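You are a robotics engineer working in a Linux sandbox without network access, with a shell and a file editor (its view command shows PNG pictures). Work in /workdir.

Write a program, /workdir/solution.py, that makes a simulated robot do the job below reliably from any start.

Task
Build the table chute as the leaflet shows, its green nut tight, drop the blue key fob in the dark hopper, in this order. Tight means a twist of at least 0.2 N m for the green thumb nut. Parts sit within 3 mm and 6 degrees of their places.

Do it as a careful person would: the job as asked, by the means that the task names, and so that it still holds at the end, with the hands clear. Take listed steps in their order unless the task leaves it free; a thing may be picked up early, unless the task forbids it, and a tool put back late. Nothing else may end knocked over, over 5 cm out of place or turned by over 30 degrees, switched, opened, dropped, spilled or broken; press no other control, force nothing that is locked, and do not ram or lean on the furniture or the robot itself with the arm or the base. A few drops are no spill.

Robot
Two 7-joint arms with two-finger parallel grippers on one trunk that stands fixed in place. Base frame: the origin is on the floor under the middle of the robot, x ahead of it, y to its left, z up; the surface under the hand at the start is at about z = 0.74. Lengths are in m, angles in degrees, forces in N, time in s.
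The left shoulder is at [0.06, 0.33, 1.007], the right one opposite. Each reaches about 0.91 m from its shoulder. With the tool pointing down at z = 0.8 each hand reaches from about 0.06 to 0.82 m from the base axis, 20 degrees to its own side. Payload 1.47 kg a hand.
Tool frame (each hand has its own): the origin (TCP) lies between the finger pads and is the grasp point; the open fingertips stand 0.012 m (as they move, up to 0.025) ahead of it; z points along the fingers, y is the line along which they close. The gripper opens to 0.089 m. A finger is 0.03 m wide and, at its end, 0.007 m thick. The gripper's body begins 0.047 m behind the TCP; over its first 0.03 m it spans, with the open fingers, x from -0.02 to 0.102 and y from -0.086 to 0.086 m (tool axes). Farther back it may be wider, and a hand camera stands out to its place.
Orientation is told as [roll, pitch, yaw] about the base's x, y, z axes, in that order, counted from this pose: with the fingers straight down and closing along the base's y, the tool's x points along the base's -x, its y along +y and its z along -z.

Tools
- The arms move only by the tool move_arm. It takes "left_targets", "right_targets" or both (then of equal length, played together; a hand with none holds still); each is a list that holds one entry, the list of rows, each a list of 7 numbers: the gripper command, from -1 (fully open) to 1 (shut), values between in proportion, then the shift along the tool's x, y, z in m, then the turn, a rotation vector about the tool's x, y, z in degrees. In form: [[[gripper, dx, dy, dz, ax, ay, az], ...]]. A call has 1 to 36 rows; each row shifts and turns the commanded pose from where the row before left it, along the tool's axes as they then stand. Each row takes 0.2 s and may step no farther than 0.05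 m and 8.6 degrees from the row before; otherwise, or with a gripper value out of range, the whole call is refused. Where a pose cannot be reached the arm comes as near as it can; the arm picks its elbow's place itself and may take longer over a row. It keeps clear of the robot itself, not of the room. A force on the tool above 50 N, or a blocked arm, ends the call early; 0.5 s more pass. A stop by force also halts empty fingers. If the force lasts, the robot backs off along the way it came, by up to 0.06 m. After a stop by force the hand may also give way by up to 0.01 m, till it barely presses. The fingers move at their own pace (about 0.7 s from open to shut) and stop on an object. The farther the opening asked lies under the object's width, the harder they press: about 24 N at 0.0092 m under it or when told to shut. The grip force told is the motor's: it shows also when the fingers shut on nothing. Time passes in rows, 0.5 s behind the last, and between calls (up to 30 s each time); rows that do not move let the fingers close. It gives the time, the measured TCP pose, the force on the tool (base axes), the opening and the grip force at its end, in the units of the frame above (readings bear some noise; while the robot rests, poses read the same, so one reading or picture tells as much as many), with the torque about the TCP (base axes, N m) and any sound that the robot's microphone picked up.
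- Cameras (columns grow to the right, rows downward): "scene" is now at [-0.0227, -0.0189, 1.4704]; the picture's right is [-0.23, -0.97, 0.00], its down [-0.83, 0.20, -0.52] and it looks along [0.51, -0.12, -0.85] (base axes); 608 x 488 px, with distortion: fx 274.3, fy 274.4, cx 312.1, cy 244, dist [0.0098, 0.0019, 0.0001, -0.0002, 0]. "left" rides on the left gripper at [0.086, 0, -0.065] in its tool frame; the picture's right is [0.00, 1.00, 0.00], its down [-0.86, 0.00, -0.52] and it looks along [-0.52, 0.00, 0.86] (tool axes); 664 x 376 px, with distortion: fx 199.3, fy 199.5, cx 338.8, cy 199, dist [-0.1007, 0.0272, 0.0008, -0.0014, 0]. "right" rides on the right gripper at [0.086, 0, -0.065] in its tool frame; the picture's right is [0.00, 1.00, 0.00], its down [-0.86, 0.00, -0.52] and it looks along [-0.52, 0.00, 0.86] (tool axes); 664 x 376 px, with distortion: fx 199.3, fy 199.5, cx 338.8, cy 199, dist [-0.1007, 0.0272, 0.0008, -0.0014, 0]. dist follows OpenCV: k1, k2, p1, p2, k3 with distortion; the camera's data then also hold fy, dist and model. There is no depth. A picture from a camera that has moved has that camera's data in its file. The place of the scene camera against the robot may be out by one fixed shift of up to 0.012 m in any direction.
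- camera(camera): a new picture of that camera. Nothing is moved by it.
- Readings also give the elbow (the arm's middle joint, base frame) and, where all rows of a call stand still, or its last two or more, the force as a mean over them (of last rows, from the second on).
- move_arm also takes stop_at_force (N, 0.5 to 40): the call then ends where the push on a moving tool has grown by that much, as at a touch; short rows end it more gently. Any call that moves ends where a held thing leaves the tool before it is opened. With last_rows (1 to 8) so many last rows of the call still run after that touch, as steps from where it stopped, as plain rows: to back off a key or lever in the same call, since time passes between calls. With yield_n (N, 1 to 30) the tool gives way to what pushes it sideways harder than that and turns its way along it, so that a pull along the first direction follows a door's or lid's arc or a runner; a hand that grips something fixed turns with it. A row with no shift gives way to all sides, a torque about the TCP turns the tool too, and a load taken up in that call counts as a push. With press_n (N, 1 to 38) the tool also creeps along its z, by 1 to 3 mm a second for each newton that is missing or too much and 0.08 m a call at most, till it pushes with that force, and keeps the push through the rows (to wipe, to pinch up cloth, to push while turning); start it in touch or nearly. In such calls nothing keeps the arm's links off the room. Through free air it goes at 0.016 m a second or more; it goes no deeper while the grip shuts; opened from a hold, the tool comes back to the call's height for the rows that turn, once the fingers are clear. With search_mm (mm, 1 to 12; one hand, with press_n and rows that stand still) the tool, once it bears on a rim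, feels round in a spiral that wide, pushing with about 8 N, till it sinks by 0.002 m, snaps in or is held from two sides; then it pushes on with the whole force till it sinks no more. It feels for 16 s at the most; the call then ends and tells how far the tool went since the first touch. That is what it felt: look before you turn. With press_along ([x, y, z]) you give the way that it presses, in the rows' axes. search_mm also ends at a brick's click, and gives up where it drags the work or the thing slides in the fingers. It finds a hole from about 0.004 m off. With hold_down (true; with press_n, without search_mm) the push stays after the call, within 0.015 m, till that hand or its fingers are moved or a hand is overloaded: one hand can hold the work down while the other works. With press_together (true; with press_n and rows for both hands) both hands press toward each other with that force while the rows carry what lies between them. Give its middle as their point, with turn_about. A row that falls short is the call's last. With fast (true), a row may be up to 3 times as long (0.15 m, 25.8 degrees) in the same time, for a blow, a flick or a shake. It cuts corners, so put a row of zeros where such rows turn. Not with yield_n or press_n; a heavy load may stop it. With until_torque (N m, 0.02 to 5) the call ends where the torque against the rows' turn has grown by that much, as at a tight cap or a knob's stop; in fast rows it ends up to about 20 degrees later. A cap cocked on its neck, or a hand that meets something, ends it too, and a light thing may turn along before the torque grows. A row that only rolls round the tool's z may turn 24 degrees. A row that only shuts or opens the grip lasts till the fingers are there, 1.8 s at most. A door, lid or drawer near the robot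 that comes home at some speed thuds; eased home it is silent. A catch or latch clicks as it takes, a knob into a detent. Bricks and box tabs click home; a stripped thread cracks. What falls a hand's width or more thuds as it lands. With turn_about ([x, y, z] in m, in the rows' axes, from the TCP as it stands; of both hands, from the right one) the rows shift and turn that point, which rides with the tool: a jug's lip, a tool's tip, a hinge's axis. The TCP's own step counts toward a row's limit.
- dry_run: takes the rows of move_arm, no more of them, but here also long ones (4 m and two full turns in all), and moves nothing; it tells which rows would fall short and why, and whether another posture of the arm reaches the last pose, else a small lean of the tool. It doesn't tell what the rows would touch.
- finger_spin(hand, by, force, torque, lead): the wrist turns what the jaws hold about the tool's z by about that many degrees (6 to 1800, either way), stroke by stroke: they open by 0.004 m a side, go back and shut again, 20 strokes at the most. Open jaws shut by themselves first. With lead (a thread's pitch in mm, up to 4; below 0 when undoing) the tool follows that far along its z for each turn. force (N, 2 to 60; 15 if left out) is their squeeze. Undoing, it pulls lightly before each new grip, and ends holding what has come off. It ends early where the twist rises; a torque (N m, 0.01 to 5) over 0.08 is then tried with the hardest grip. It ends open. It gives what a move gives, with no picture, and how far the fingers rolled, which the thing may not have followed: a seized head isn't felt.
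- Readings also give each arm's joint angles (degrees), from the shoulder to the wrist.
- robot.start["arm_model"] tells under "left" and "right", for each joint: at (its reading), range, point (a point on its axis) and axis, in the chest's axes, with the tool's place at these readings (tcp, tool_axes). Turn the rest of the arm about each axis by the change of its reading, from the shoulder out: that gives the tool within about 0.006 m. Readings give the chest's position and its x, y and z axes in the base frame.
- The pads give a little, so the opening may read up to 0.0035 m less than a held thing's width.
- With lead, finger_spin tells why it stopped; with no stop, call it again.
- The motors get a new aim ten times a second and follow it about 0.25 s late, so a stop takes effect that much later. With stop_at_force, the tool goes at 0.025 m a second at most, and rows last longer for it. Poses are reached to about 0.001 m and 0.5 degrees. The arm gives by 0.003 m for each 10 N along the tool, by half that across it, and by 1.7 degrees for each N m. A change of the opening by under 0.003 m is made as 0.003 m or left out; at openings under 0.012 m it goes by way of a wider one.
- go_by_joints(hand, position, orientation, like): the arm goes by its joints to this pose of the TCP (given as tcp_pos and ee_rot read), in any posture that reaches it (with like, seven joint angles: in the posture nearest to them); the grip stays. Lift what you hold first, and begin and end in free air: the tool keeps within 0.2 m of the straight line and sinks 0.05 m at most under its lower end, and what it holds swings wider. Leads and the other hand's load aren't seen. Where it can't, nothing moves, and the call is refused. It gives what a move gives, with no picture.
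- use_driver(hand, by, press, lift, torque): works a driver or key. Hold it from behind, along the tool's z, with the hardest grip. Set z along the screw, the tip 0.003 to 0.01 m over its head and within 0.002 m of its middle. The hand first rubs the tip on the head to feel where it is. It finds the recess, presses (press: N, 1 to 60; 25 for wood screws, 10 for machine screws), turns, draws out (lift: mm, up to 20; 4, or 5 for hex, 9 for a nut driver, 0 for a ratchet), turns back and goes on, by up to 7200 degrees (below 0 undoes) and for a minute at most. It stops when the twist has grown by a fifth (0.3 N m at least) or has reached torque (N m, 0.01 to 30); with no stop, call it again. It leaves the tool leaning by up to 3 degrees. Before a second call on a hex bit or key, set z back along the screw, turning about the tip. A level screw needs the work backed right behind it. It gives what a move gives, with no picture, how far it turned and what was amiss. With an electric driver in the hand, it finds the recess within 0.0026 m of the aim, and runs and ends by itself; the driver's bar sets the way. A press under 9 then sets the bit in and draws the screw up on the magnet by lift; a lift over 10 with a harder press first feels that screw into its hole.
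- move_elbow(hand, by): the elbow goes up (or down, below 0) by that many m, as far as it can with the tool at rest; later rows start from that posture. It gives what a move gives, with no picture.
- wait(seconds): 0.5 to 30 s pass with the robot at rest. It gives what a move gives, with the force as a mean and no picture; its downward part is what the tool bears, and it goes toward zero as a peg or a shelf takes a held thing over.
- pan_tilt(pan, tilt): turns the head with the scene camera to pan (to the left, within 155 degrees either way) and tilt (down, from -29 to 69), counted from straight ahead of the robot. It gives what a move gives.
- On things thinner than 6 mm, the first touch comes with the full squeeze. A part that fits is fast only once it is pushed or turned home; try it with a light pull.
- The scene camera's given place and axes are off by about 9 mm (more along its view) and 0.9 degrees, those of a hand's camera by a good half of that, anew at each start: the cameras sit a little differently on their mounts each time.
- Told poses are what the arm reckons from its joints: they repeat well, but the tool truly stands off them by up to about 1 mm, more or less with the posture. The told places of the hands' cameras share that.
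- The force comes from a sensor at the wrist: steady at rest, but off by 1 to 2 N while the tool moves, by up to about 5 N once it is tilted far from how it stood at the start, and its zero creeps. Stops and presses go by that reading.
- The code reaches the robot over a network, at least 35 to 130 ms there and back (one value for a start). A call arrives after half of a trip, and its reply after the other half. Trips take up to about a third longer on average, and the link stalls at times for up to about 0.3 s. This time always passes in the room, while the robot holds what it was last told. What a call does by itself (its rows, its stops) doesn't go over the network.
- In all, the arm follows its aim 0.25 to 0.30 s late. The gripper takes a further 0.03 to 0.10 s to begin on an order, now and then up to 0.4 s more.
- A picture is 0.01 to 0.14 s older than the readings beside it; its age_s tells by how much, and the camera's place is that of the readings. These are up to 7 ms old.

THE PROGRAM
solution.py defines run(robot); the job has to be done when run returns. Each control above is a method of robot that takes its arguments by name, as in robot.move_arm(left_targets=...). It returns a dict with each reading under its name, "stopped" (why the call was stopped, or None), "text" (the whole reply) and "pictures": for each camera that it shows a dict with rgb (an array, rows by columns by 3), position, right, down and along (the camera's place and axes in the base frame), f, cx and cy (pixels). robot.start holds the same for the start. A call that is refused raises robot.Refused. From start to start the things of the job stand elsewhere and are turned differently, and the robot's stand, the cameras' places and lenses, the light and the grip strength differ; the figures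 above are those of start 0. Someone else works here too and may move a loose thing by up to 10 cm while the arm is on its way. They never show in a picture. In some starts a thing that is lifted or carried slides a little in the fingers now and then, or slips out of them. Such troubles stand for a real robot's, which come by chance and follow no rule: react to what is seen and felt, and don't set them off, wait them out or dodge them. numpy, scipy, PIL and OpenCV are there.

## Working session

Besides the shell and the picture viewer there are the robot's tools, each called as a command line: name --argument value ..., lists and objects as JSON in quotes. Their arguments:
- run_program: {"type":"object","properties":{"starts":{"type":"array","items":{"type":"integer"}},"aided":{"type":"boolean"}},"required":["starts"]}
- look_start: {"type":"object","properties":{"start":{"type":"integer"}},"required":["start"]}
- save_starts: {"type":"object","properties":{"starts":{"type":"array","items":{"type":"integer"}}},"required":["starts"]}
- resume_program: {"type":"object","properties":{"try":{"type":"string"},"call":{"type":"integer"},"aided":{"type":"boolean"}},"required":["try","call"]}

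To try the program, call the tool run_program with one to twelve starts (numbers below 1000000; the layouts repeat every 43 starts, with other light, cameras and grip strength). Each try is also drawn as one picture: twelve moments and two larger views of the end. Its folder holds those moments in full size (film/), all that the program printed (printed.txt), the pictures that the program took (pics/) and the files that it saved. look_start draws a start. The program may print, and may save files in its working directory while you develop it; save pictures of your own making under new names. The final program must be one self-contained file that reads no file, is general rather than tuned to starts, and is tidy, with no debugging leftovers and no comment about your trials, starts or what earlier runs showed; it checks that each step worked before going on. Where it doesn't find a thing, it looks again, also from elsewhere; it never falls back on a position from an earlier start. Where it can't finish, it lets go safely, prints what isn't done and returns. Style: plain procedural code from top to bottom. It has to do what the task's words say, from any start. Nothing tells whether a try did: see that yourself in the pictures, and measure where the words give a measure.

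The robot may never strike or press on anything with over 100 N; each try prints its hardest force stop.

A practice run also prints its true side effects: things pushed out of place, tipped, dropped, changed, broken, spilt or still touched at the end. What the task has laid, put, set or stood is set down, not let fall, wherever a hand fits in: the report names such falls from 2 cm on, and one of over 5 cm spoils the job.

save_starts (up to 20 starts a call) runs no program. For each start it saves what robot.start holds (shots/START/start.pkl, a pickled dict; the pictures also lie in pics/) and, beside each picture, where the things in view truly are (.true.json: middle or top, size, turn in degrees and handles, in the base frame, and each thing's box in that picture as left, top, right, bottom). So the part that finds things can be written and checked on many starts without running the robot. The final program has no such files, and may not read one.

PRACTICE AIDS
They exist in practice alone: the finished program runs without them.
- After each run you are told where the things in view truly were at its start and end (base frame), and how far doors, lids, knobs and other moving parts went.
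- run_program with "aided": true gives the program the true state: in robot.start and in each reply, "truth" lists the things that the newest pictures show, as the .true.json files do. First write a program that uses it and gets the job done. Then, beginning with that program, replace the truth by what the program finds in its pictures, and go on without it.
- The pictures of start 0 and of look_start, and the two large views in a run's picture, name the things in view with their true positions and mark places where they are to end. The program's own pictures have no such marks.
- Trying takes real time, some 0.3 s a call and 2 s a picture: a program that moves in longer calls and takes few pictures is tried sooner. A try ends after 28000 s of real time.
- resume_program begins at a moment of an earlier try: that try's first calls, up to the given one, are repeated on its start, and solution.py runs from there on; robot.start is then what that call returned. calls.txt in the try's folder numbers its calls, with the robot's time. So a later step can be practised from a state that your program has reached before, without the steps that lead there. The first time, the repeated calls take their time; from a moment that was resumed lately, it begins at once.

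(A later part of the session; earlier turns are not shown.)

```bash
cd /workdir; cat src/f_motion.py src/g_find.py
```

```text
# ---------------------------------------------------------------- moving a hand

OPEN = 89.0
SIDE = {"left": 1, "right": -1}
GIVE = 0.65 * MM                # how far a press drives the aim past the tool, for each newton
ARMS, GRIPS, READING = {}, {}, {}
AIMS = {}                       # the commanded pose of each tool; rows count from there
BUSY = {"hand": "right"}        # the hand that works; the other one is parked
HELD = {}                       # the name of what the busy hand holds, and its hold on it


def note(reply):
    READING.update(reply)
    return reply


def tool_of(hand):
    spin = Rotation.from_euler("xyz", READING[hand + "_ee_rot"], degrees=True)
    return pose_of(READING[hand + "_tcp_pos"], spin.as_matrix() @ FINGERS_DOWN)


def joints_of(hand):
    return np.array(READING[hand + "_joint angles"], float)


def width_of(hand):
    return READING[hand + "_grip_width"] / MM


def force_of(hand):
    return np.array(READING[hand + "_force"], float)


def between(start, end, share):
    """The pose at this share of the straight way from start to end."""
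    return start @ from_step(share * to_step(inverse(start) @ end))


def row(hand, step=np.zeros(6)):
    return [float(1 - 2 * GRIPS[hand] / OPEN), *map(float, step[:3]), *map(float, np.degrees(step[3:]))]


def send(robot, hand, rows, **guards):
    return note(robot.move_arm(**{hand + "_targets": [rows]}, **guards))


def glide(robot, hand, *targets, pace=0.045, **guards):
    """Moves the tool on straight lines through the targets; tells whether it got there unstopped."""
    poses = [AIMS[hand]]
    for target in targets:
        start = poses[-1]
        distance, angle = apart(start, target)
        count = int(max(distance / pace, angle / 8)) + 1
        poses += [between(start, target, (k + 1) / count) for k in range(count)]
    rows = [row(hand, to_step(inverse(a) @ b)) for a, b in zip(poses, poses[1:])] + [row(hand)] * bool(targets)
    free = all(not send(robot, hand, rows[first:first + 36], **guards)["stopped"] for first in range(0, len(rows), 36))
    distance, angle = apart(poses[-1], tool_of(hand))
    there = free and distance < 0.006 and angle < 4
    AIMS[hand] = poses[-1] if there else tool_of(hand)
    return there


def swing(robot, hand, target, joints, splits=3):
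    """Moves the arm by its joints, in shorter legs if the robot refuses the whole; tells whether it got there."""
    angles = Rotation.from_matrix(target[:3, :3] @ FINGERS_DOWN).as_euler("xyz", degrees=True)
    try:
        reply = note(robot.go_by_joints(hand=hand, position=target[:3, 3].tolist(), orientation=angles.tolist(),
                                        like=joints.tolist()))
    except robot.Refused:
        halfway = (joints_of(hand) + joints) / 2
        legs = ((arm_poses(ARMS[hand], halfway)[0][0], halfway), (target, joints))
        return splits > 0 and all(swing(robot, hand, *leg, splits - 1) for leg in legs)
    AIMS[hand] = tool_of(hand) if reply["stopped"] else target
    return not reply["stopped"]


def press_down(robot, hand, newtons, **guards):
    send(robot, hand, [row(hand)] * 5, press_n=newtons, press_along=(-tool_of(hand)[2, :3]).tolist(), **guards)
    AIMS[hand] = raised(tool_of(hand), -GIVE * np.clip(force_of(hand)[2], 0, newtons))


def set_grip(robot, hand, width):
    GRIPS[hand] = float(np.clip(width, 0, OPEN))
    send(robot, hand, [row(hand)])


def look(robot, hand):
    return make_view(hand, robot.camera(camera=hand)["pictures"][hand], tool_of(hand), width_of(hand))


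def fingers_down(x, y, z, yaw):
    return shift(x, y, z) @ turn("z", yaw) @ pose_of(axes=FINGERS_DOWN)


# ---------------------------------------------------------------- finding the things

TABLE_Z = 0.74
TABLE = (-0.26, 0.38, -0.50, 0.72)      # where things may lie, counted from the plate
SEEN, SURE = 0.42, 0.55                 # from this support on a thing counts as seen, or as seen for sure
COLOURS = {"full pillar board": "grey", "full print board": "grey", "guard": "orange", "nut": "green", "sign": "green",
           "fob": "blue", "hopper": "dark", "low section": "dark", "medium section": "dark", "high section": "dark"}


def calibrate(views, names, reaches, with_pads=True):
    """Fits the cameras' mounts and the places of some standing things to all the views together.

    The hands' own open fingers, which stand close to the lenses, tell a shifted camera from a turned one.
    """
    size = 12 + 6 * len(names)
    stiffness, drift = np.zeros((size, size)), np.zeros(size)
    for k in range(0, size, 6):
        stiffness[k:k + 6, k:k + 6] = stiffness_of((6, 6, 6), (0.5, 0.5, 0.5)) if k < 12 else STANDING
    drift[:12] = np.concatenate([to_step(MOUNTS[hand]) for hand in HANDS])
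    for reach in reaches:
        parts = []
        for view in views:
            found = [edge_equations(view, MODELS[name], PLACES[name], reach, blockers_for(name)) for name in names]
            if with_pads and view["width"] > OPEN - 0.6:
                found.append(edge_equations(view, OPEN_PADS, view["tool"], reach + 1, in_hand=True))
            for k, (offsets, weights, thing, camera) in enumerate(found):
                slopes, first = np.zeros((len(offsets), size + 6)), 6 * HANDS.index(view["hand"])
                slopes[:, first:first + 6], slopes[:, 12 + 6 * k:18 + 6 * k] = camera, thing
                parts.append((offsets, weights, slopes[:, :size]))
        step = robust_step(*(np.concatenate(column) for column in zip(*parts)), stiffness, drift, reach)
        drift += step
        for k, hand in enumerate(HANDS):
            MOUNTS[hand] = MOUNTS[hand] @ from_step(step[6 * k:6 * k + 6])
        for k, name in enumerate(names):
            PLACES[name] = nudged(MODELS[name], PLACES[name], step[12 + 6 * k:18 + 6 * k])


def find_plate(views):
    tiles = [shift(x, y, TABLE_Z) @ turn("z", yaw) for x in np.arange(0.3, 0.8, 0.12)
             for y in np.arange(-0.6, 0.3, 0.12) for yaw in (-5, 0, 5)]
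    model = MODELS["plate"]
    best = sweep(model, tiles, views, 0.06, 0.008, blur=2.0)[0][1]
    best = sweep(model, [best @ turn("z", yaw) for yaw in range(-4, 5, 2)], views, 0.012, 0.003, blur=2.0)[0][1]
    PLACES["plate"] = fit(model, best, views, STANDING, reaches=(6, 4, 3))


def unexplained(view, colour):
    """The view with all that the known things explain masked out, for a search by colour or (None) by edges."""
    clear = view["clear"].copy()
    for name, pose in PLACES.items():
        model = MODELS[name]
        if not colour:
            for x, y in visible_edges(view, model, pose)[1]:
                cv2.circle(clear, (int(x + 0.5), int(y + 0.5)), 2, 0, -1)
        for piece in np.split(model["corners"], model["cuts"]):
            if name != "dish" and (name != "plate" or colour == "grey" or piece[:, 2].min() > 0):
                piece = carry(inverse(eye_of(view)) @ pose, piece)
                rim = (piece + np.linspace(0, 1, 7)[:, None, None, None] * (piece[:, None] - piece)).reshape(-1, 3)
                if np.sum(rim[:, 2] > 0.03) > 2:
                    cv2.fillConvexPoly(clear, cv2.convexHull(project(view, rim[rim[:, 2] > 0.03]).astype(np.int32)), 0)
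    return clear


def table_grid(stride, near):
    """Points that cover the table, and which of them lie close enough to where a thing was."""
    grid = np.mgrid[TABLE[0]:TABLE[1]:stride, TABLE[2]:TABLE[3]:stride, 0:1]
    floor = carry(PLACES["plate"], grid.reshape(3, -1).T)
    wanted = np.full(len(floor), True) if near is None else np.linalg.norm(floor[:, :2] - near[:2], axis=1) < 0.13 + stride
    return floor, grid.shape[1:3], wanted


def coloured_spots(views, colour, size, height, near):
    """The likeliest places for a blob of this colour and size, as (x, y)."""
    floor, shape, wanted = table_grid(0.004, near)
    total, weight = 0, 0.3
    for view in views:
        clear = unexplained(view, colour)
        nearness = np.minimum(1, (0.5 / np.linalg.norm(floor - eye_of(view)[:3, 3], axis=1)) ** 3)
        for share in (0.3, 0.7):
            pixels = pixels_of(view, floor + share * height * UP)
            counts = nearness * look_up(clear, pixels)
            total, weight = total + counts * look_up(colour_map(view, colour), pixels), weight + counts
    votes = (total / weight).reshape(shape)
    votes = np.subtract(*(cv2.GaussianBlur(votes, (0, 0), share * size / 0.004) for share in (0.3, 0.7)))
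    votes[[0, -1]], votes[:, [0, -1]] = 1, 1
    peaks = np.flatnonzero(((votes >= cv2.dilate(votes, np.ones((7, 7)))) & (votes > 0.02) & (votes < 1)).ravel() & wanted)
    peaks = peaks[np.argsort(-votes.ravel()[peaks])][:6]
    return floor[[peak for peak in peaks if votes.flat[peak] > 0.3 * votes.flat[peaks[0]]], :2]


def nearest_views(views, point, count=5):
    """The views that show a point from closest."""
    round_it = point + box(-1, 1, -1, 1, -1, 1) * 0.015
    showing = [view for view in views if look_up(view["clear"], pixels_of(view, round_it)).sum() > 1]
    return sorted(showing, key=lambda view: np.linalg.norm(eye_of(view)[:3, 3] - point))[:count]


def set_at(name, pose, spot):
    """A pose on level ground, moved to bring the thing's middle over a spot of the table or the plate."""
    probe = carry(inverse(PLACES["plate"]), np.array([[*spot[:2], TABLE_Z + 0.004]]))
    floor = TABLE_Z + PLATE_TOP * MM * (depth_in(MODELS["plate"], probe)[0] < 0)
    return shift(*(spot[:2] - carry(pose, MODELS[name]["middle"])[:2]), floor) @ pose


def middle_of(name, pose=None):
    return carry(PLACES[name] if pose is None else pose, MODELS[name]["middle"])


def overlaps(model, pose, others, depth):
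    return any(depth_in(other, carry(inverse(other_pose) @ pose, model["points"])).min() < -depth
               for other, other_pose in others)


def settle(name, pose, views, reaches=(5, 3, 2, 2)):
    """Fits a thing that stands level, or that leans if the views clearly say so; gives (support, pose)."""
    model, blockers = MODELS[name], blockers_for(name)
    views = nearest_views(views, middle_of(name, pose))
    if not views:
        return 0.0, pose
    level = fit(model, pose, views, ROUND if name in ("nut", "dish") else STANDING, blockers, reaches)
    results = [(support(model, level, views, blockers), level)]
    doubt = 0.02 if name in ("guard", "dish") else 0.15
    if name in ("guard", "dish") or 0.2 < results[0][0] < SURE and len(views) > 2:
        leaning = fit(model, level, views, LOOSE, blockers, reaches[:2] + reaches)
        results.append((support(model, leaning, views, blockers) - doubt, leaning))
    return max(results, key=lambda entry: entry[0])


def sightings(name, views, stance, near):
    """Places where the thing may be in this stance, as (support, pose)."""
    model, blockers, colour = MODELS[name], blockers_for(name), COLOURS.get(name)
    size = np.ptp(carry(stance, model["corners"]), axis=0)
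    yaws = np.arange(0, 360, 6 if size.max() > 0.17 else 10) if colour else np.arange(0, 90 if size[2] > size[0] else 180, 10)
    turned = [turn("z", yaw) @ stance for yaw in ([0] if name in ("nut", "dish") else yaws)]
    if colour:
        spots, span = coloured_spots(views, colour, size[:2].mean(), size[2], near), max(0.35 * size[:2].max(), 0.009)
    else:
        floor, _, wanted = table_grid(0.08, near)
        bare = [dict(view, maps={1.2: edge_field(view, 1.2) * unexplained(view, None)[..., None]}) for view in views]
        tiles = [sweep(model, [set_at(name, pose, spot) for pose in turned[::2]], nearest_views(bare, spot),
                       0.04, 0.004, blur=1.2, samples=60)[0] for spot in floor[wanted] + (0.04, 0.04, 0)]
        spots, span = [middle_of(name, pose)[:2] for _, pose in sorted(tiles, key=lambda entry: -entry[0])[:10]], 0.008
    found = []
    for spot in spots:
        rough = sweep(model, [set_at(name, pose, spot) for pose in turned], nearest_views(views, np.r_[spot, TABLE_Z]),
                      span, max(span / 9, 0.002), blockers, 1.5 if colour else 1.0)
        found += [(*settle(name, pose, views), pose) for _, pose in rough[:2]]
    found = [entry for entry in found if name == "dish" or not overlaps(model, entry[1], blockers, 0.005)]
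    if found and colour and name != "nut":
        pose = max(found, key=lambda entry: entry[0])[2]
        middle = pose[:3, 3] if name == "hopper" else middle_of(name, pose)
        found += [settle(name, shift(*middle) @ turn("z", yaw) @ shift(*-middle) @ pose, views) for yaw in (90, 180, 270)]
    return [entry[:2] for entry in found]


def find(name, views, near=None, guesses=()):
    """Looks for a thing at the guessed poses, then in one stance after the other; notes its place if it is there."""
    PLACES.pop(name, None)
    rivals = [other for other in PILLAR_UNDER if name in PILLAR_UNDER and other != name and other not in PLACES]
    best, place = max([(SEEN, None)] + [settle(name, pose, views) for pose in guesses], key=lambda entry: entry[0])
    for k, stance in enumerate(STANCES[name]):
        if best > SURE and (name != "guard" or k == 0):
            break
        for backing, pose in sorted(sightings(name, views, stance, near), key=lambda entry: -entry[0]):
            if backing > best and all(settle(other, pose, views)[0] < backing for other in rivals):
                best, place = backing, pose
    if place is not None:
        PLACES[name] = place
    return place is not None


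def find_board(board, views):
    """Finds a board by its outline with its racks full."""
    known = {name: PLACES.pop(name) for name in (board, *RACKED[board]) if name in PLACES}
    found = find("full " + board, views)
    PLACES.update(known)
    if found:
        PLACES[board] = PLACES.pop("full " + board)
    return found


def find_leaflet(views):
    tiles = [PLACES["plate"] @ shift(0.3, y) @ turn("z", yaw) for y in (-0.16, 0, 0.16) for yaw in range(-21, 22, 3)]
    best = sweep(MODELS["leaflet"], tiles, views, 0.08, 0.008, blur=2.0)[0][1]
    PLACES["leaflet"] = fit(MODELS["leaflet"], best, views, STANDING, reaches=(6, 4, 3, 2))


def find_the_rest(views):
    """Notes the places of the things that are still missing, and refines all places and the cameras' mounts."""
    for board, racked in RACKED.items():
        if board not in PLACES and find_board(board, views):
            for name, x in racked.items():
                backing, pose = settle(name, PLACES[board] @ shift(x * MM, 0, BOARD_TOP * MM), views, (2,))
                if backing > 0.35:
                    PLACES[name] = pose
    for name in ("guard", "nut", "hopper", "high section", "medium section", "low section", "dish", "sign", "fob",
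                 "tall pillar", "medium pillar", "short pillar"):
        if name not in PLACES:
            find(name, views)
    calibrate(views, [name for name in PLACES if name not in ("dish", "guard", "leaflet")], (3, 2, 2))
```

```bash
cd /workdir; cat src/h_plan.py
```

```text
# ---------------------------------------------------------------- where the parts belong, and how they are held

ORDER = ("short pillar", "medium pillar", "tall pillar", "low section", "medium section", "high section",
         "hopper", "nut", "guard", "sign", "fob")
SOCKET_DEPTH, SOCKET_BACK = 14.0, 6.8    # a section's socket: how deep it is, and how far uphill of the middle
STAND_OFF, LIFT = 0.08, 0.04        # a hand looks from so far behind its grip, and lifts by so much
HOVER = 0.012                       # a held part is looked at so high over the mouth of its seat
PITCH, NUT_OPENING, TIGHT = 0.001, 35.0, 0.2
FAILED = []                         # the hands and tool poses with which this step has gone wrong


def seat_of(name):
    """A part's place on the plate, and how far it goes in (m)."""
    if name in SOCKET_Y:
        x, y, z, yaw, depth = 0, SOCKET_Y[name], PLATE_TOP, 0, 18
    elif name in PILLAR_UNDER:
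        pillar = PILLAR_UNDER[name]
        x, y, yaw, depth = 0, SOCKET_Y[pillar] - SOCKET_BACK, -90, SOCKET_DEPTH
        z = PLATE_TOP + PILLAR_HEIGHT[pillar] - depth
    else:
        x, y, z, yaw, depth = {"hopper": (MAST_X - HOPPER_HOLE, MAST_Y, MAST_TOP, -90, STUD_TOP - MAST_TOP),
                               "nut": (MAST_X, MAST_Y, MAST_TOP + HOPPER_ARM, 0, STUD_TOP - MAST_TOP - HOPPER_ARM),
                               "guard": (*GUARD_SLOT, PLATE_TOP, 0, 17.5), "sign": (*SIGN_SLOT, PLATE_TOP, -90, 11),
                               "fob": (MAST_X - HOPPER_HOLE, MAST_Y, MAST_TOP + 12, 45, HOPPER_RIM - 12)}[name]
    return shift(x * MM, y * MM, z * MM) @ turn("z", yaw), depth * MM


def hover_over(move):
    """Where the held thing waits over its goal; a section keeps clear of the one below it."""
    aside = 0.004 * PLACES["plate"][:3, 1] * (move["home"] and move["name"] in PILLAR_UNDER)
    return shift(*aside) @ raised(move["goal"], move["rise"])


def likenesses(name):
    """The turns of a part that make no difference to the job."""
    middle = MODELS[name]["middle"]
    if name in SOCKET_Y:
        turns = [turn("z", yaw) @ turn("x", flip) for yaw in range(0, 360, 90) for flip in (0, 180)]
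    elif name == "fob":
        turns = [turn("z", yaw) @ turn("x", flip) for yaw in range(0, 360, 45) for flip in (0, 90, 180, 270)]
    else:
        turns = [turn("z", yaw) for yaw in range(0, 360, 15 if name == "nut" else 360)]
    return [shift(*middle) @ pose @ shift(*-middle) for pose in turns]


def homes_of(name):
    return [PLACES["plate"] @ seat_of(name)[0] @ pose for pose in likenesses(name)]


def pinches_of(name):
    """Where a part can be pinched (mm): (closing axis, width, middle of the pinch, reach past it, demerit)."""
    x, y, z = np.eye(3)
    if name in PILLAR_HEIGHT:
        return [(axis, 19.8, (0, 0, height), past, demerit) for end, past, demerit in ((20, 17, 0), (13, 11, 0.7), (13, 2, 2.5))
                for height in (end, PILLAR_HEIGHT[name] - end) for axis in (x, y)]
    if name in PILLAR_UNDER:
        top, length = {"low section": (43, 64.8), "medium section": (47, 64.8), "high section": (66, 68)}[name]
        return ([(y, 55.6, (offset, 0, top - max(offset, 0) / 2), 12, abs(offset) / 15) for offset in (0, -12, 12, -21, 21)]
                + [(y, 2.8, (0, side, top + 5), 9, 5) for side in (26.4, -26.4)]
                + [(x, length, (32.4 - length / 2, side, top - 21), 12, 5) for side in (26, -26)])
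    return {"hopper": [(x, 32, (0, along, 7), 5.5, abs(along - HOPPER_HOLE) / 12) for along in (HOPPER_HOLE, 72, 62)],
            "nut": [(turn("z", yaw)[:3, 0], 27.2, (0, 0, 8), 3.5, 0) for yaw in range(0, 180, 15)],
            "guard": [(x, 58, (0, 0.454 * (along - 54.2), along), 9, 0) for along in (52, 58, 64, 70, 76)]
                     + [(x, 40.2, (0, 0, along), 7, 1.5) for along in (12, 22, 30)],
            "sign": [(x, 60, (0, across, 26), 9, abs(across) / 12) for across in (0, 6, -6, 10, -10)] + [(y, 4.8, (0, 0, 26), 9, 0)],
            "fob": [(y, 5.6, (0, 0, 13), 6, 0), (z, 18.6, (0, 0, 9.3), 4, 0), (x, 44.6, (0, 0, 12), 5, 2)]}[name]


def tilt_of(tool):
    return np.degrees(np.arccos(np.clip(-tool[2, 2], -1, 1)))


def pad_contact(name, hold, width):
    """The area (mm2) in which the lesser pad touches the part."""
    patch = np.mgrid[-14:15:2, 0:1, fingertip(width) - 35:fingertip(width) - 1:2].reshape(3, -1).T
    return min(4 * np.sum(depth_in(MODELS[name], carry(hold, (patch + (0, side * (width / 2 - 0.8), 0)) * MM)) < 0)
               for side in (1, -1))


def grips_for(name, pose):
    """The ways to hold a thing that lies at this pose. A grip's hold is the tool's pose in the thing's frame."""
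    floor = max(carry(pose, MODELS[name]["corners"])[:, 2].min(), TABLE_Z)
    grips = []
    for across, width, middle, past, demerit in pinches_of(name):
        if abs(pose[2, :3] @ across) > 0.35:
            continue
        first = -UP if abs(across[2]) < 0.5 else np.array([1.0, 0, 0])
        tips = box(-15.5, 15.5, -width / 2 - 7, width / 2 + 7, fingertip(width), fingertip(width)) * MM
        for angle in np.radians(np.arange(0, 360, 10)):
            along = first * np.cos(angle) + np.cross(across, first) * np.sin(angle)
            tool = pose @ pose_of((middle + along * (past - fingertip(width))) * MM,
                                  np.c_[np.cross(across, along), across, along])
            if tilt_of(tool) > 72:
                continue
            sunk = floor + 1.5 * MM - carry(tool, tips)[:, 2].min()
            if sunk > 0 and abs(tool[2, 0]) > 0.1:
                tool = tool @ shift(x=np.clip(sunk / tool[2, 0], -8 * MM, 8 * MM))
                sunk = floor + 1.5 * MM - carry(tool, tips)[:, 2].min()
            for lift in {max(sunk + extra * MM, 0) for extra in ((0, 3, 6.5) if name == "guard" else (0,))}:
                hold = inverse(pose) @ raised(tool, lift)
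                area = pad_contact(name, hold, width)
                if area >= 30 and depth_in(hand_model(width + 3), carry(inverse(hold), MODELS[name]["points"])).min() > 0:
                    grips += [{"name": name, "hold": hold @ turn("z", roll), "width": width, "cost": demerit + 120 / area}
                              for roll in (0, 180)]
    return grips


# ---------------------------------------------------------------- room and reach

def gap_between(model, pose, other, other_pose, enough):
    """The distance between two solids, or enough if it is more than that."""
    gap = enough
    for a, b, to_b in ((model, other, inverse(other_pose) @ pose), (other, model, inverse(pose) @ other_pose)):
        if np.linalg.norm(carry(to_b, a["middle"]) - b["middle"]) < a["radius"] + b["radius"] + enough:
            points = carry(to_b, a["points"])
            points = points[(np.abs(points - b["middle"]) < b["half"] + enough).all(axis=1)]
            if len(points):
                gap = min(gap, depth_in(b, points).min())
    return gap


def room_for(model, pose, skip=(), enough=0.03):
    """How far a solid at this pose is from the table and from all things but those to skip."""
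    gaps = [gap_between(model, pose, BODIES[name], place, enough) for name, place in PLACES.items() if name not in skip]
    return min(gaps + [enough] + [carry(pose, model["corners"])[:, 2].min() - TABLE_Z] * ("table" not in skip))


def forearm_room(hand, joints):
    """How far the wrist and the forearm are from the table and all things."""
    _, elbows, wrists = arm_poses(ARMS[hand], joints)
    points = wrists + np.linspace(0, 0.8, 7)[:, None] * (elbows - wrists)
    gaps = [depth_in(BODIES[name], carry(inverse(place), points)).min() for name, place in PLACES.items()]
    return min(gaps + [points[:, 2].min() - TABLE_Z]) - 0.055


def openings(width):
    """The openings (mm) with which a hand may come to a thing of this width or leave it, widest first."""
    return [min(max(width + extra, 13), OPEN) for extra in (20, 12, 7)]


def reach_cost(hand, tool, ways):
    """What it costs the arm to reach this pose and the ends of the ways that lead to it; inf if it can't."""
    joints, cost = best_posture(ARMS[hand], tool)
    for way in ways:
        if joints is not None:
            cost = max(cost, best_posture(ARMS[hand], shift(*way) @ tool, joints)[1])
    return 0.35 * cost + (tilt_of(tool) / 35) ** 2


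def crowding(hand, tool, grip, way, ways_out):
    """What the nearness of other things costs a hand at a grip, as (cost, opening, way out).

    The shut hand has to pass along the way, and the open one along one of the ways out.
    """
    name, shut = grip["name"], hand_model(grip["width"])
    joints = best_posture(ARMS[hand], tool)[0]
    best = (np.inf, None, None)
    if room_for(shut, tool, [name]) < 0.7 * MM or forearm_room(hand, joints) < 0.005:
        return best
    passing = min(room_for(shut, shift(*way * share) @ tool, [name]) for share in (0.15, 0.4, 0.7, 1))
    for k, opening in enumerate(openings(grip["width"])):
        for way_out in ways_out:
            poses = [shift(*way_out * share) @ raised(tool, 0.005) for share in (0, 0.15, 0.35, 0.65, 1)]
            room = min([passing] + [room_for(hand_model(opening), pose, [name]) for pose in poses])
            if room > 1.5 * MM:
                best = min(best, (0.5 * k + (5 * MM / room) ** 2, opening, way_out), key=lambda entry: entry[0])
            if room > 7 * MM:
                return best
    return best


def ways_back(hand, tool):
    """The straight ways between a grip and the pose from which the hand looks at it."""
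    ways = [-STAND_OFF * tool[:3, 2]] + [STAND_OFF * UP] * int(tilt_of(tool) > 5)
    return [way for way in ways if np.isfinite(reach_cost(hand, tool, [way]))]


def stop_cost(hand, grip, pose, rise, known, exact):
    """What it costs to take or leave a thing at this pose, as (cost, opening, way out); by reach alone unless exact."""
    tool = pose @ grip["hold"]
    if tilt_of(tool) > 72:
        return np.inf, None, None
    key = (hand, exact, round(grip["width"]), np.round(tool * 1e4).astype(int).tobytes())
    if key not in known:
        cost = reach_cost(hand, tool, [rise * UP])
        cost += 3 * sum(hand == other and np.less(apart(tool, failed), (0.015, 25)).all() for other, failed in FAILED)
        known[key] = (cost, None, None)
        if exact and np.isfinite(cost):
            extra, opening, way = crowding(hand, tool, grip, rise * UP, ways_back(hand, tool))
            known[key] = (cost + extra, opening, way)
    return known[key]


def screwed(axis, degrees):
    """The motion of the nut when it is screwed down by so many degrees about the upright through a point."""
    return shift(*axis) @ shift(z=-PITCH * degrees / 360) @ turn("z", -degrees) @ shift(*-axis)


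def stroke_from(hand, tool):
    """How far (degrees) the hand can screw the nut down from this pose without letting go."""
    joints, axis = best_posture(ARMS[hand], tool)[0], homes_of("nut")[0][:3, 3]
    for degrees in range(0, 180, 15):
        turned = screwed(axis, degrees + 15) @ tool
        posture, cost = best_posture(ARMS[hand], turned, joints)
        if (cost > 7 or np.abs(posture - joints).max() > 30 or forearm_room(hand, posture) < 0.005
                or room_for(hand_model(NUT_OPENING), turned, ["nut"]) < 0.0015):
            return degrees
        joints = posture
    return 180


def screwing_cost(hand, grip, goal, known):
    tool = goal @ grip["hold"]
    key = (hand, np.round(tool * 1e4).astype(int).tobytes())
    if key not in known:
        known[key] = stroke_from(hand, tool)
    return 180 / known[key] if known[key] >= 30 else np.inf


def best_goal(hand, grip, goals, known, limit=np.inf, onward=None):
    """The best of the goals, each a (pose, rise), for a thing in this grip, if it costs less than the limit."""
    best = None
    options = [(stop_cost(hand, grip, goal, rise, known, False)[0], k) for k, (goal, rise) in enumerate(goals)]
    for least, k in sorted(options):
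        if not least < limit:
            break
        goal, rise = goals[k]
        cost, *going = stop_cost(hand, grip, goal, rise, known, True)
        if cost < limit and onward:
            cost += onward(hand, grip, goal, known)
        if cost < limit:
            best, limit = {**grip, "cost": cost, "hand": hand, "goal": goal, "rise": rise, "going": going}, cost
    return best


def best_move(name, pose, goals, known, onward=None, enough=0.0):
    """The best hand and grip to bring a thing from its pose to one of the goals, or None.

    Onward tells what is still to pay from a goal on. The search ends early at a cost that is low enough.
    """
    best, limit = None, np.inf
    starts = [(grip["cost"] + 0.3 * (hand != BUSY["hand"]), hand, grip) for grip in grips_for(name, pose) for hand in HANDS]
    starts = [(cost + stop_cost(hand, grip, pose, LIFT, known, False)[0], cost, hand, grip) for cost, hand, grip in starts]
    for least, cost, hand, grip in sorted(starts, key=lambda entry: entry[0]):
        if not least < limit or limit < enough:
            break
        taking, *coming = stop_cost(hand, grip, pose, LIFT, known, True)
        move = best_goal(hand, grip, goals, known, limit - cost - taking, onward) if cost + taking < limit else None
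        if move:
            limit = cost + taking + move["cost"]
            best = {**move, "cost": limit, "coming": coming}
    return best


# ---------------------------------------------------------------- choosing the next move

EASY = 8.0      # a move that costs less needs no search for a better way
TABLE_FRONT = -0.22
NUDGE, DISH_WALL = 0.028, 0.063     # how far the dish gives way; how far from its middle shut fingers meet its wall
NUDGED = []     # the dish gives way once at most


def home_goals(name):
    return [(home, seat_of(name)[1] + HOVER) for home in homes_of(name)]


def move_home(name, pose, known, enough=0.0):
    """The best move that brings a part from this pose straight to its place, or None."""
    move = best_move(name, pose, home_goals(name), known, screwing_cost if name == "nut" else None, enough)
    return move and {**move, "home": True}


def level_stances(name):
    """A thing's usual stance on the bare table, and its other ones."""
    return STANCES[name][:1], STANCES[name][1:2 if name == "guard" else None]


def rests_for(name, stances):
    """Goals on the table in these stances, turned all ways, on free spots that are handy for both arms."""
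    model, plate = MODELS[name], PLACES["plate"]
    spots = carry(plate, np.mgrid[-0.19:0.2:0.015, -0.38:0.62:0.02, 0:1].reshape(3, -1).T)
    room = np.min([depth_in(BODIES[other], carry(inverse(place), spots + height * UP))
                   for other, place in PLACES.items() if other != name for height in (0.004, 0.03)], axis=0)
    merit = np.minimum(room, model["radius"] + 0.05) - 0.25 * np.linalg.norm(spots[:, :2] - (0.42, 0), axis=1)
    spots = spots[[k for k in np.argsort(-merit) if room[k] > model["half"].min() + 0.025]]
    goals = []
    for turned in (turn("z", yaw) @ stance for stance in stances for yaw in range(0, 360, 45)):
        chosen = []
        for spot in spots:
            if len(chosen) < 2 and all(np.linalg.norm(spot - other) > 0.15 for other in chosen):
                goal = set_at(name, turned, spot)
                on_table = carry(inverse(plate) @ goal, model["corners"])[:, 0].min() > TABLE_FRONT
                if on_table and room_for(model, goal, [name, "table"]) > 0.02:
                    chosen.append(spot)
                    goals.append((goal, 0.02))
    return goals


def move_by_table(name, known, onward_needed=True):
    """The best move to a rest on the table from which the part can go home, or at least stands better."""
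    costs, usual = {}, STANCES[name][0][2, :3]

    def onward(hand, grip, goal, known):
        if goal.tobytes() not in costs:
            move = move_home(name, goal, known, EASY / 2)
            turned_up = goal[2, :3] @ usual - PLACES[name][2, :3] @ usual
            costs[goal.tobytes()] = move["cost"] if move else 40 - 5 * turned_up if turned_up > 0.3 else np.inf
        return 3 + costs[goal.tobytes()]

    for stances in level_stances(name):
        move = best_move(name, PLACES[name], rests_for(name, stances), known, onward if onward_needed else None, 2 * EASY)
        if move:
            return {**move, "home": False}
    return None


def goal_for_held(move, keep):
    """Plans anew for the held thing: to the same end if that is to be kept and can be reached, else to a rest."""
    name, hand, grip = move["name"], move["hand"], {**move, "hold": HELD["hold"]}
    best = None
    if keep and move["home"]:
        best = best_goal(hand, grip, home_goals(name), {}, onward=screwing_cost if name == "nut" else None)
    elif keep:
        best = best_goal(hand, grip, [(move["goal"], move["rise"])], {})
    for stances in level_stances(name):
        best = best or best_goal(hand, {**grip, "home": False}, rests_for(name, stances), {})
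    return best


def loose_near(name, places):
    """The other loose things that lie near these places, nearest first."""
    gaps = {other: min(np.linalg.norm((middle_of(other) - place)[:2]) for place in places)
            for other in ORDER + ("dish",) if other in PLACES and other not in BUILT + [name]}
    return sorted((other for other in gaps if gaps[other] < 0.17), key=gaps.get)


def shut_in_by(name):
    """A later part that the hands would hardly get at once this one is home, or None."""
    def taking(other):
        move = best_move(other, PLACES[other], [(PLACES[other], LIFT)], {}, enough=EASY)
        return move["cost"] if move else np.inf

    place, home = PLACES[name], homes_of(name)[0]
    for other in loose_near(name, [middle_of(name, home)]):
        if other != "dish":
            PLACES[name] = home
            later = taking(other)
            PLACES[name] = place
            if later > EASY and later > taking(other) + 3:
                return other
    return None


def in_the_way(name, cost):
    """The loose thing without which a part could go home for much less than this cost, or None."""
    for other in loose_near(name, [middle_of(name), middle_of(name, homes_of(name)[0])]):
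        place = PLACES.pop(other)
        move = move_home(name, PLACES[name], {}, EASY) or cost == np.inf and move_by_table(name, {})
        PLACES[other] = place
        if move and move["cost"] + 6 < cost:
            return other
    return None


def next_move(name):
    """The move that brings a part home or, where that is hard, makes it easier; "dish" if the dish has to give way."""
    other = shut_in_by(name)
    aside = other and move_by_table(other, {}, False)
    if aside:
        return aside
    known = {}
    move = move_home(name, PLACES[name], known)
    if move is None or move["cost"] > EASY:
        options = [option for option in (move, move_by_table(name, known)) if option]
        move = min(options, key=lambda option: option["cost"], default=None)
        other = in_the_way(name, move["cost"] if move else np.inf)
        if other == "dish" and not NUDGED:
            return "dish"
        aside = other in ORDER and move_by_table(other, {}, False)
    return aside or move
```

```bash
cd /workdir; cat src/i_route.py src/j_work.py
```

```text
# ---------------------------------------------------------------- routes through free air

MARGIN = 0.02


def held_pose(tool):
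    return tool @ inverse(HELD["hold"])


def room_at(hand, tool, joints):
    """How far the arm, its hand and what it holds are from the table and all things."""
    solids = [(hand_model(width_of(hand)), tool)] + ([(BODIES[HELD["name"]], held_pose(tool))] if HELD else [])
    return min([room_for(model, pose, enough=MARGIN) for model, pose in solids] + [forearm_room(hand, joints)])


def ladder(hand, tool, joints):
    """Poses that lead up and away from a pose step by step, each with its joint angles."""
    rungs, room = [(tool, joints)], room_at(hand, tool, joints)
    while len(rungs) < 11 and tool[2, 3] < 1.22:
        inward = unit((ARMS[hand]["shoulder"] - tool[:3, 3]) * (1, 1, 0))
        options = []
        for rank, way in enumerate((UP, -tool[:3, 2], UP + inward, UP - inward, inward)):
            step = 0.04 * unit(way)
            posture = best_posture(ARMS[hand], shift(*step) @ tool, joints)[0]
            if posture is not None and np.abs(posture - joints).max() < 45:
                rooms = [room_at(hand, shift(*step * share) @ tool, posture) for share in (0.3, 0.65, 1)]
                options.append((min(*rooms, room + MM, 0.008) - rank * 0.1 * MM, rooms[-1], step, posture))
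                if min(rooms) >= min(room, 0.008):
                    break
        least, reached, step, posture = max(options, key=lambda entry: entry[0], default=(-np.inf,) * 4)
        if least < min(room - MM, 0.003):
            break
        tool, joints, room = shift(*step) @ tool, posture, reached
        rungs.append((tool, joints))
    return rungs


def swing_is_clear(hand, start, end, leeway):
    """Whether the arm keeps its margin on the way between two postures, and the tool its leeway from the straight line."""
    path = np.linspace(start, end, int(np.abs(end - start).max() / 2.5) + 2)
    tools = arm_poses(ARMS[hand], path)[0]
    places = tools[:, :3, 3]
    line = np.linspace(places[0], places[-1], 30)
    if (places[:, 2].min() < min(places[0, 2], places[-1, 2]) - leeway
            or np.linalg.norm(places[:, None] - line, axis=2).min(axis=1).max() > 0.13 + leeway):
        return False
    coarse_first = sorted(range(len(path)), key=lambda k: (k not in (0, len(path) - 1), k % 5))
    return all(room_at(hand, tools[k], path[k]) >= MARGIN for k in coarse_first)


def swings_between(hand, start, end, detour, leeway):
    """Clear swings from one posture to another as (pose, joints), straight or by way of a high pose; else None."""
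    arm = ARMS[hand]
    last = (arm_poses(arm, end)[0][0], end)
    if not detour:
        return [last] if swing_is_clear(hand, start, end, leeway) else None
    halfway = (start + end) / 2
    for height in (1.1, 1.2, 1.28):
        tool = arm_poses(arm, halfway)[0][0]
        tool = within_reach(hand, raised(tool, max(height - tool[2, 3], 0)))
        joints = best_posture(arm, tool, halfway)[0]
        if joints is not None and swing_is_clear(hand, start, joints, leeway) and swing_is_clear(hand, joints, end, leeway):
            return [(tool, joints), last]
    return None


def within_reach(hand, tool):
    """The pose, drawn level toward the middle of the arm's reach till the arm gets there with ease."""
    for _ in range(40):
        if best_posture(ARMS[hand], tool)[1] < 5:
            break
        tool = shift(*0.02 * unit(np.array([0.4, SIDE[hand] * 0.3, tool[2, 3]]) - tool[:3, 3])) @ tool
    return tool


def route_to(hand, target):
    """The lowest clear route as (poses to climb through, swings, poses to sink through), or None."""
    joints = best_posture(ARMS[hand], target)[0]
    if joints is None:
        return None
    out, back = ladder(hand, tool_of(hand), joints_of(hand)), ladder(hand, target, joints)
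    free_out, free_back = ([k for k, rung in enumerate(rungs) if room_at(hand, *rung) >= MARGIN] for rungs in (out, back))
    pairs = sorted(((i, j) for i in free_out for j in free_back), key=lambda pair: pair[0] ** 2 + pair[1] ** 2)
    for detour, leeway in ((False, 0.04), (True, 0.04), (False, 0.25), (True, 0.25)):
        for i, j in pairs[::-1][:12] if detour else pairs:
            swings = swings_between(hand, out[i][1], back[j][1], detour, leeway)
            if swings:
                return ([pose for pose, _ in out[1:i + 1]], swings[:-1] + [back[j]], [pose for pose, _ in back[:j][::-1]])
    return None


def travel(robot, hand, target):
    """Brings the tool to the target through free air; tells whether it got there unstopped."""
    distance, angle = apart(tool_of(hand), target)
    if distance < 0.012 and angle < 8:
        return glide(robot, hand, target, stop_at_force=6)
    route = route_to(hand, target)
    if route is None:
        return False
    climb, swings, sink = route
    return (glide(robot, hand, *climb) and all(swing(robot, hand, *stage) for stage in swings)
            and glide(robot, hand, *sink[:-1]) and glide(robot, hand, *sink[-1:], stop_at_force=6))


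def park(robot, hand):
    """Puts a hand up and aside, turned as it needs the least motion."""
    spots = [fingers_down(0.27, SIDE[hand] * 0.55, 1.13, yaw) for yaw in range(0, 360, 30)]
    spots.sort(key=lambda spot: best_posture(ARMS[hand], spot, joints_of(hand))[1])
    return any(travel(robot, hand, spot) for spot in spots[:3])


def use(robot, hand):
    """Makes this hand the busy one; tells whether the other is out of its way."""
    if BUSY["hand"] != hand and park(robot, BUSY["hand"]):
        BUSY["hand"] = hand
    return BUSY["hand"] == hand


# ---------------------------------------------------------------- looking round

SURVEYS = (((0.225,), 1.08, 0.10, 0), ((0.12, 0.36), 1.0, 0.07, 40), ((0.08, 0.25, 0.42), 0.95, 0.04, 20))


def nearest_hand(spot):
    return min(HANDS, key=lambda hand: np.linalg.norm(ARMS[hand]["shoulder"] - spot))


def look_round(robot, hand, spot, height, back, twist=0):
    """Views of a spot on the table from four sides."""
    views = []
    if use(robot, hand):
        set_grip(robot, hand, OPEN)
        bearing = np.degrees(np.arctan2(*(spot - ARMS[hand]["shoulder"])[1::-1])) + twist
        turns = (50, 135, 225, 310) if SIDE[hand] * joints_of(hand)[6] < 0 else (310, 225, 135, 50)
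        for degrees in turns:
            tool = fingers_down(*spot[:2], height, bearing + SIDE[hand] * degrees) @ shift(x=back)
            while room_for(hand_model(OPEN), within_reach(hand, tool)) < MARGIN and tool[2, 3] < 1.15:
                tool = raised(tool, 0.03)
            if travel(robot, hand, within_reach(hand, tool)):
                views.append(look(robot, hand))
    return views


def survey(robot, distances, height, back, twist):
    """Views of the whole table, each half by the hand on its side, at these distances from the plate's middle."""
    views = []
    for hand in sorted(HANDS, key=lambda hand: hand != BUSY["hand"]):
        for distance in distances:
            spot = carry(PLACES["plate"], np.array([0.03, 0.075 + SIDE[hand] * distance, 0]))
            views += look_round(robot, hand, spot, height, back, twist)
    return views


# ---------------------------------------------------------------- keeping track of things

def follow(name, views, least=SEEN):
    """Fits a known thing anew; tells whether it is still about there."""
    backing, pose = settle(name, PLACES[name], views)
    if backing > least:
        PLACES[name] = pose
    return backing > least


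def find_again(name, views, near=None):
    """Looks for a thing where it last was, in its rack and then on the table."""
    guesses = [PLACES[name]] if name in PLACES else []
    for board, racked in RACKED.items():
        if name in racked and (board in PLACES and follow(board, views) or find_board(board, views)):
            guesses.append(PLACES[board] @ shift(racked[name] * MM, 0, BOARD_TOP * MM))
    return find(name, views, near, guesses)


def search_for(robot, name):
    """Looks for a thing from four sides of where it last was, then over the whole table, lower each time."""
    if name in PLACES:
        near = middle_of(name)
        if find_again(name, look_round(robot, nearest_hand(near), near, 0.96, 0.07), near):
            return True
    return any(find_again(name, survey(robot, *plan)) for plan in SURVEYS[1:])


def has_slid(view):
    """Fits the held thing in the hand; tells whether it clearly sits otherwise than it was gripped."""
    model, tool, gripped = MODELS[HELD["name"]], view["tool"], held_pose(view["tool"])
    fingers = [(hand_model(view["width"], True), tool)]
    pinch = tool @ shift(z=(fingertip(view["width"]) - 10) * MM)
    lever = pinch[:3, 3] - carry(gripped, model["middle"])
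    firm = fit(model, gripped, [view], stiffness_of((6, 1, 0.1), (0.03, 0.2, 0.03), tool[:3, :3]), fingers, in_hand=True)
    sliding, results = stiffness_of((0.6, 0.3, 1.5), (0.03, 2, 0.03), tool[:3, :3], lever), []
    for drop, angle in np.mgrid[0:0.017:0.004, -24:25:8].reshape(2, -1).T:
        start = raised(pinch @ turn("y", angle) @ inverse(pinch) @ gripped, -drop)
        pose = fit(model, start, [view], sliding, fingers, (6, 4, 3, 2), True)
        results.append((support(model, pose, [view], fingers, True), pose))
    backing, slid = max(results, key=lambda entry: entry[0])
    moved = np.linalg.norm(carry(slid, model["corners"]) - carry(firm, model["corners"]), axis=1).max()
    clear = moved > 0.0025 and backing > max(support(model, firm, [view], fingers, True) + 0.13, 0.35)
    HELD["hold"] = inverse(slid if clear else between(gripped, firm, 0.4)) @ tool
    return clear


def plate_offset(view):
    """The shift by which this view sees the plate off its place; it makes up for the arm's and the camera's errors."""
    model, place = MODELS["plate"], PLACES["plate"]
    blockers = blockers_for("plate") + [(MODELS[HELD["name"]], held_pose(view["tool"]))]
    pose = fit(model, place, [view], stiffness_of((1, 1, 0.01), (0.005, 0.005, 0.005)), blockers)
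    return pose @ inverse(place)


def sits_home(name, views):
    """Whether the views show a part in its place."""
    backing, pose = settle(name, PLACES[name], views, (4, 3, 2))
    return (backing > 0.33 and np.linalg.norm(middle_of(name, pose) - middle_of(name)) < 0.003
            and apart(pose, PLACES[name])[1] < 5)


# ---------------------------------------------------------------- taking

def still_held(robot, move):
    """Whether the fingers, shut anew, stand on the thing. If they don't, it has fallen somewhere under the hand."""
    hand = move["hand"]
    set_grip(robot, hand, 0)
    if abs(width_of(hand) - move["width"]) < min(4, 0.6 * move["width"]):
        return True
    if HELD:
        PLACES[move["name"]] = set_at(move["name"], STANCES[move["name"]][0], tool_of(hand)[:3, 3])
        HELD.clear()
    return False


def let_go(robot, hand, opening, way):
    glide(robot, hand, tool_of(hand))
    set_grip(robot, hand, opening)
    glide(robot, hand, shift(*way) @ AIMS[hand], stop_at_force=8)


def take(robot, move):
    """Comes to a thing with two looks, grips it and lifts it. Tells "held", "lost" or "again" for a new plan."""
    name, hand, (opening, way) = move["name"], move["hand"], move["coming"]
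    planned = PLACES[name]
    tool = planned @ move["hold"]
    if use(robot, hand):
        set_grip(robot, hand, opening)
    if BUSY["hand"] != hand or not travel(robot, hand, shift(*way) @ tool):
        FAILED.append((hand, tool))
        return "again"
    for share, least in ((0.5, SEEN), (0, 0.3)):
        if not follow(name, [look(robot, hand)], least):
            FAILED.append((hand, tool))
            return "lost"
        if np.linalg.norm(middle_of(name) - middle_of(name, planned)) > 0.005 or apart(planned, PLACES[name])[1] > 7:
            return "again"
        tool = PLACES[name] @ move["hold"]
        reached = glide(robot, hand, shift(*way * (share + 0.4)) @ tool, shift(*way * share) @ tool, stop_at_force=5)
        if not reached:
            break
    if not (reached and still_held(robot, move)):
        FAILED.append((hand, tool))
        let_go(robot, hand, opening, way)
        return "lost"
    HELD.update(name=name, hold=move["hold"])
    del PLACES[name]
    glide(robot, hand, raised(tool, LIFT), stop_at_force=15)
    return "held" if still_held(robot, move) else "lost"


# ---------------------------------------------------------------- putting

def height_over(hand, goal):
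    return middle_of(HELD["name"], held_pose(tool_of(hand)))[2] - middle_of(HELD["name"], goal)[2]


def touch_down(robot, hand, goal, depth):
    """Lowers the held thing, slowly from just above the mouth of its seat on, till it touches."""
    tool = goal @ HELD["hold"]
    if glide(robot, hand, raised(tool, depth + 0.006), stop_at_force=4):
        glide(robot, hand, raised(tool, -0.006), pace=0.003, stop_at_force=4)


def feel_home(robot, hand, goal, depth, reach):
    """Lowers the held part and feels round for its seat if it stands on the rim; tells whether it is in."""
    touch_down(robot, hand, goal, depth)
    if height_over(hand, goal) > 0.003:
        press_down(robot, hand, 7)
    if height_over(hand, goal) > 0.003:
        press_down(robot, hand, 12, search_mm=reach)
    if height_over(hand, goal) < depth - 0.005:
        press_down(robot, hand, 14)
    return abs(height_over(hand, goal)) < 0.003


def thread_holds(robot, hand):
    """Whether the held nut resists a light pull."""
    start = tool_of(hand)
    holds = not glide(robot, hand, raised(start, 0.005), pace=0.002, stop_at_force=3)
    glide(robot, hand, start, pace=0.002, stop_at_force=4)
    return holds


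def start_thread(robot, hand, goal, depth, reach):
    """Sets the nut on the stud's tip and feels round if need be; tells whether the thread has taken it."""
    touch_down(robot, hand, goal, depth)
    if thread_holds(robot, hand):
        return True
    press_down(robot, hand, 8, search_mm=reach)
    return thread_holds(robot, hand)


def twist_on(hand, axis):
    """The torque (N m) about an upright axis that works against screwing down."""
    return READING[hand + "_moment"][2] + np.cross(tool_of(hand)[:3, 3] - axis, force_of(hand))[2]


def tighten(robot, move):
    """Screws the nut down stroke by stroke, and once it is snug in small steps; tells whether it is home and tight."""
    hand, home = move["hand"], move["goal"] @ HELD["hold"]
    stroke, start = stroke_from(hand, home), AIMS[hand]
    axis, turned, snug = middle_of("nut", held_pose(start)), 0, False
    while turned < 12 * 360:
        zero, twist = twist_on(hand, axis), 0
        set_grip(robot, hand, 0)
        if snug:
            for degrees in range(3, min(stroke, 45) + 1, 3):
                glide(robot, hand, screwed(axis, degrees) @ start)
                twist = max(twist, twist_on(hand, axis) - zero)
                if twist > 1.3 * TIGHT:
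                    break
            if twist > 1.05 * TIGHT:
                return turned > 4 * 360
            snug = False
        else:
            poses = [screwed(axis, degrees) @ start for degrees in np.arange(7.5, stroke + 1, 7.5)]
            snug = not glide(robot, hand, *poses, until_torque=0.7 * TIGHT)
        degrees = apart(start, tool_of(hand))[1]
        turned += degrees
        set_grip(robot, hand, NUT_OPENING)
        start = raised(start, max(-PITCH * degrees / 360, home[2, 3] - start[2, 3]))
        glide(robot, hand, *[screwed(axis, back) @ start for back in np.linspace(degrees, 0, int(degrees / 7.5) + 2)])
    return False


def lower(robot, move, view, reach):
    """Brings the held thing down to its goal from where it hovers; tells whether it is there."""
    name, hand = move["name"], move["hand"]
    if not move["home"]:
        touch_down(robot, hand, move["goal"], 0.004)
        return height_over(hand, move["goal"]) < 0.012
    goal, depth = plate_offset(view) @ move["goal"], seat_of(name)[1]
    if name == "fob":
        glide(robot, hand, raised(goal, depth) @ HELD["hold"], goal @ HELD["hold"], stop_at_force=4)
        return height_over(hand, goal) < depth / 2
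    return (start_thread if name == "nut" else feel_home)(robot, hand, goal, depth, reach)


def carry_to_goal(robot, move):
    """Brings the held thing to its goal, or else to a rest on the table; gives the move that ended there, or None."""
    hand, misses, slid = move["hand"], 0, False
    for _ in range(9):
        arrived = travel(robot, hand, hover_over(move) @ HELD["hold"])
        if not still_held(robot, move):
            return None
        if not arrived:
            glide(robot, hand, raised(tool_of(hand), 0.015), stop_at_force=10)
        view = look(robot, hand)
        slid = has_slid(view) and not slid
        if not slid:
            if arrived and lower(robot, move, view, 3 + 2 * misses):
                return move
            if arrived:
                glide(robot, hand, raised(tool_of(hand), move["rise"] - height_over(hand, move["goal"])), stop_at_force=15)
            misses += 1
            FAILED.append((hand, move["goal"] @ HELD["hold"]))
        move = goal_for_held(move, misses < 3)
        if move is None:
            break
    return None


def put(robot, move):
    """Seats the held thing or sets it down, lets go and looks at it. Tells "home", "again", "lost" or "stuck"."""
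    name, hand = move["name"], move["hand"]
    ended = carry_to_goal(robot, move)
    if ended is None:
        if HELD:
            glide(robot, hand, raised(tool_of(hand), TABLE_Z - tool_of(hand)[2, 3]), stop_at_force=4)
            PLACES[name] = held_pose(tool_of(hand))
            HELD.clear()
            let_go(robot, hand, openings(move["width"])[1], STAND_OFF * UP)
        return "lost"
    tight = name != "nut" or not ended["home"] or tighten(robot, ended)
    PLACES[name] = ended["goal"]
    HELD.clear()
    let_go(robot, hand, *ended["going"])
    if not ended["home"]:
        return "again"
    if not tight:
        return "stuck"
    if name == "fob":
        del PLACES[name]
        return "home"
    if sits_home(name, [look(robot, hand)]) or sits_home(name, look_round(robot, hand, middle_of(name), 0.96, 0.07)):
        return "home"
    return "stuck" if name == "nut" else "lost"


def nudge_dish(robot, name):
    """Slides the dish a little away from where a part lies or belongs, with shut fingers against its inner wall."""
    NUDGED.append(name)
    dish = PLACES["dish"]
    ends = [middle_of(name), middle_of(name, homes_of(name)[0])]
    away = unit(min(((middle_of("dish") - end) * (1, 1, 0) for end in ends), key=np.linalg.norm))
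    ways = [turn("z", yaw)[:3, :3] @ away for yaw in (0, 20, -20, 40, -40)]
    way = max(ways, key=lambda way: room_for(BODIES["dish"], shift(*way * NUDGE) @ dish, ["dish", "plate", "table"], 0.005))
    x, y, z = middle_of("dish") + way * 0.035 + (0, 0, fingertip(0) * MM - 0.024)
    tools = [fingers_down(x, y, z, np.degrees(np.arctan2(way[1], way[0])) + side) for side in (90, -90)]
    options = [(reach_cost(hand, tool, [STAND_OFF * UP, way * 0.06]), hand, tool) for hand in HANDS for tool in tools
               if min(room_for(hand_model(0), raised(tool, height), ["dish"]) for height in (0, 0.04, STAND_OFF)) > 0.004]
    cost, hand, tool = min(options, key=lambda entry: entry[0], default=(np.inf, None, None))
    if np.isfinite(cost) and use(robot, hand):
        set_grip(robot, hand, 0)
        if not travel(robot, hand, raised(tool, STAND_OFF)):
            return
        if glide(robot, hand, tool, stop_at_force=4):
            glide(robot, hand, shift(*way * (DISH_WALL - 0.035 + NUDGE)) @ tool, stop_at_force=10)
            pushed = (tool_of(hand) - tool)[:3, 3] @ way - (DISH_WALL - 0.035)
            PLACES["dish"] = shift(*way * max(pushed, 0)) @ dish
            glide(robot, hand, shift(*way * -0.015) @ tool_of(hand))
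        glide(robot, hand, raised(tool_of(hand), STAND_OFF), stop_at_force=8)
        follow("dish", [look(robot, hand)])


# ---------------------------------------------------------------- the job

def build(robot, name):
    """Brings one part home; tells whether that worked."""
    lost = None if name in PLACES else name
    FAILED.clear()
    for _ in range(14):
        if lost and not search_for(robot, lost) and lost == name:
            return False
        move, lost = next_move(name), None
        if move is None:
            return False
        if move == "dish":
            nudge_dish(robot, name)
            continue
        state = take(robot, move)
        if state == "held":
            state = put(robot, move)
        if state in ("home", "stuck"):
            return state == "home"
        if state == "lost":
            lost = move["name"]
    return False


def take_stock(robot):
    """Finds all things, from afar first and then with close views of the plate, and again while a part is missing."""
    views = [make_view(hand, robot.start["pictures"][hand], tool_of(hand), width_of(hand)) for hand in HANDS]
    find_plate(views)
    use(robot, "left")
    views += survey(robot, *SURVEYS[0])
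    find_plate(views)
    calibrate(views, ["plate"], (6, 6, 5, 4, 3, 2), False)
    calibrate(views, ["plate"], (5, 4, 3, 2))
    find_leaflet(views)
    find_the_rest(views)
    for hand in sorted(HANDS, key=lambda hand: hand != BUSY["hand"]):
        views += look_round(robot, hand, carry(PLACES["plate"], np.array([-0.02, 0.08, 0])), 0.89, 0.03)
    calibrate(views, ["plate"], (3, 2, 2))
    find_the_rest(views)
    for plan in SURVEYS[1:]:
        if any(name not in PLACES for name in ORDER):
            views += survey(robot, *plan)
            find_the_rest(views)


def run(robot):
    note(robot.start)
    for hand in HANDS:
        ARMS[hand], AIMS[hand] = arm_geometry(robot.start, hand), tool_of(hand)
        GRIPS[hand], MOUNTS[hand] = OPEN, np.eye(4)
    take_stock(robot)
    for name in ORDER:
        if not build(robot, name):
            print("Not done:", ", ".join(ORDER[ORDER.index(name):]))
            break
        BUILT.append(name)
    park(robot, BUSY["hand"])
```

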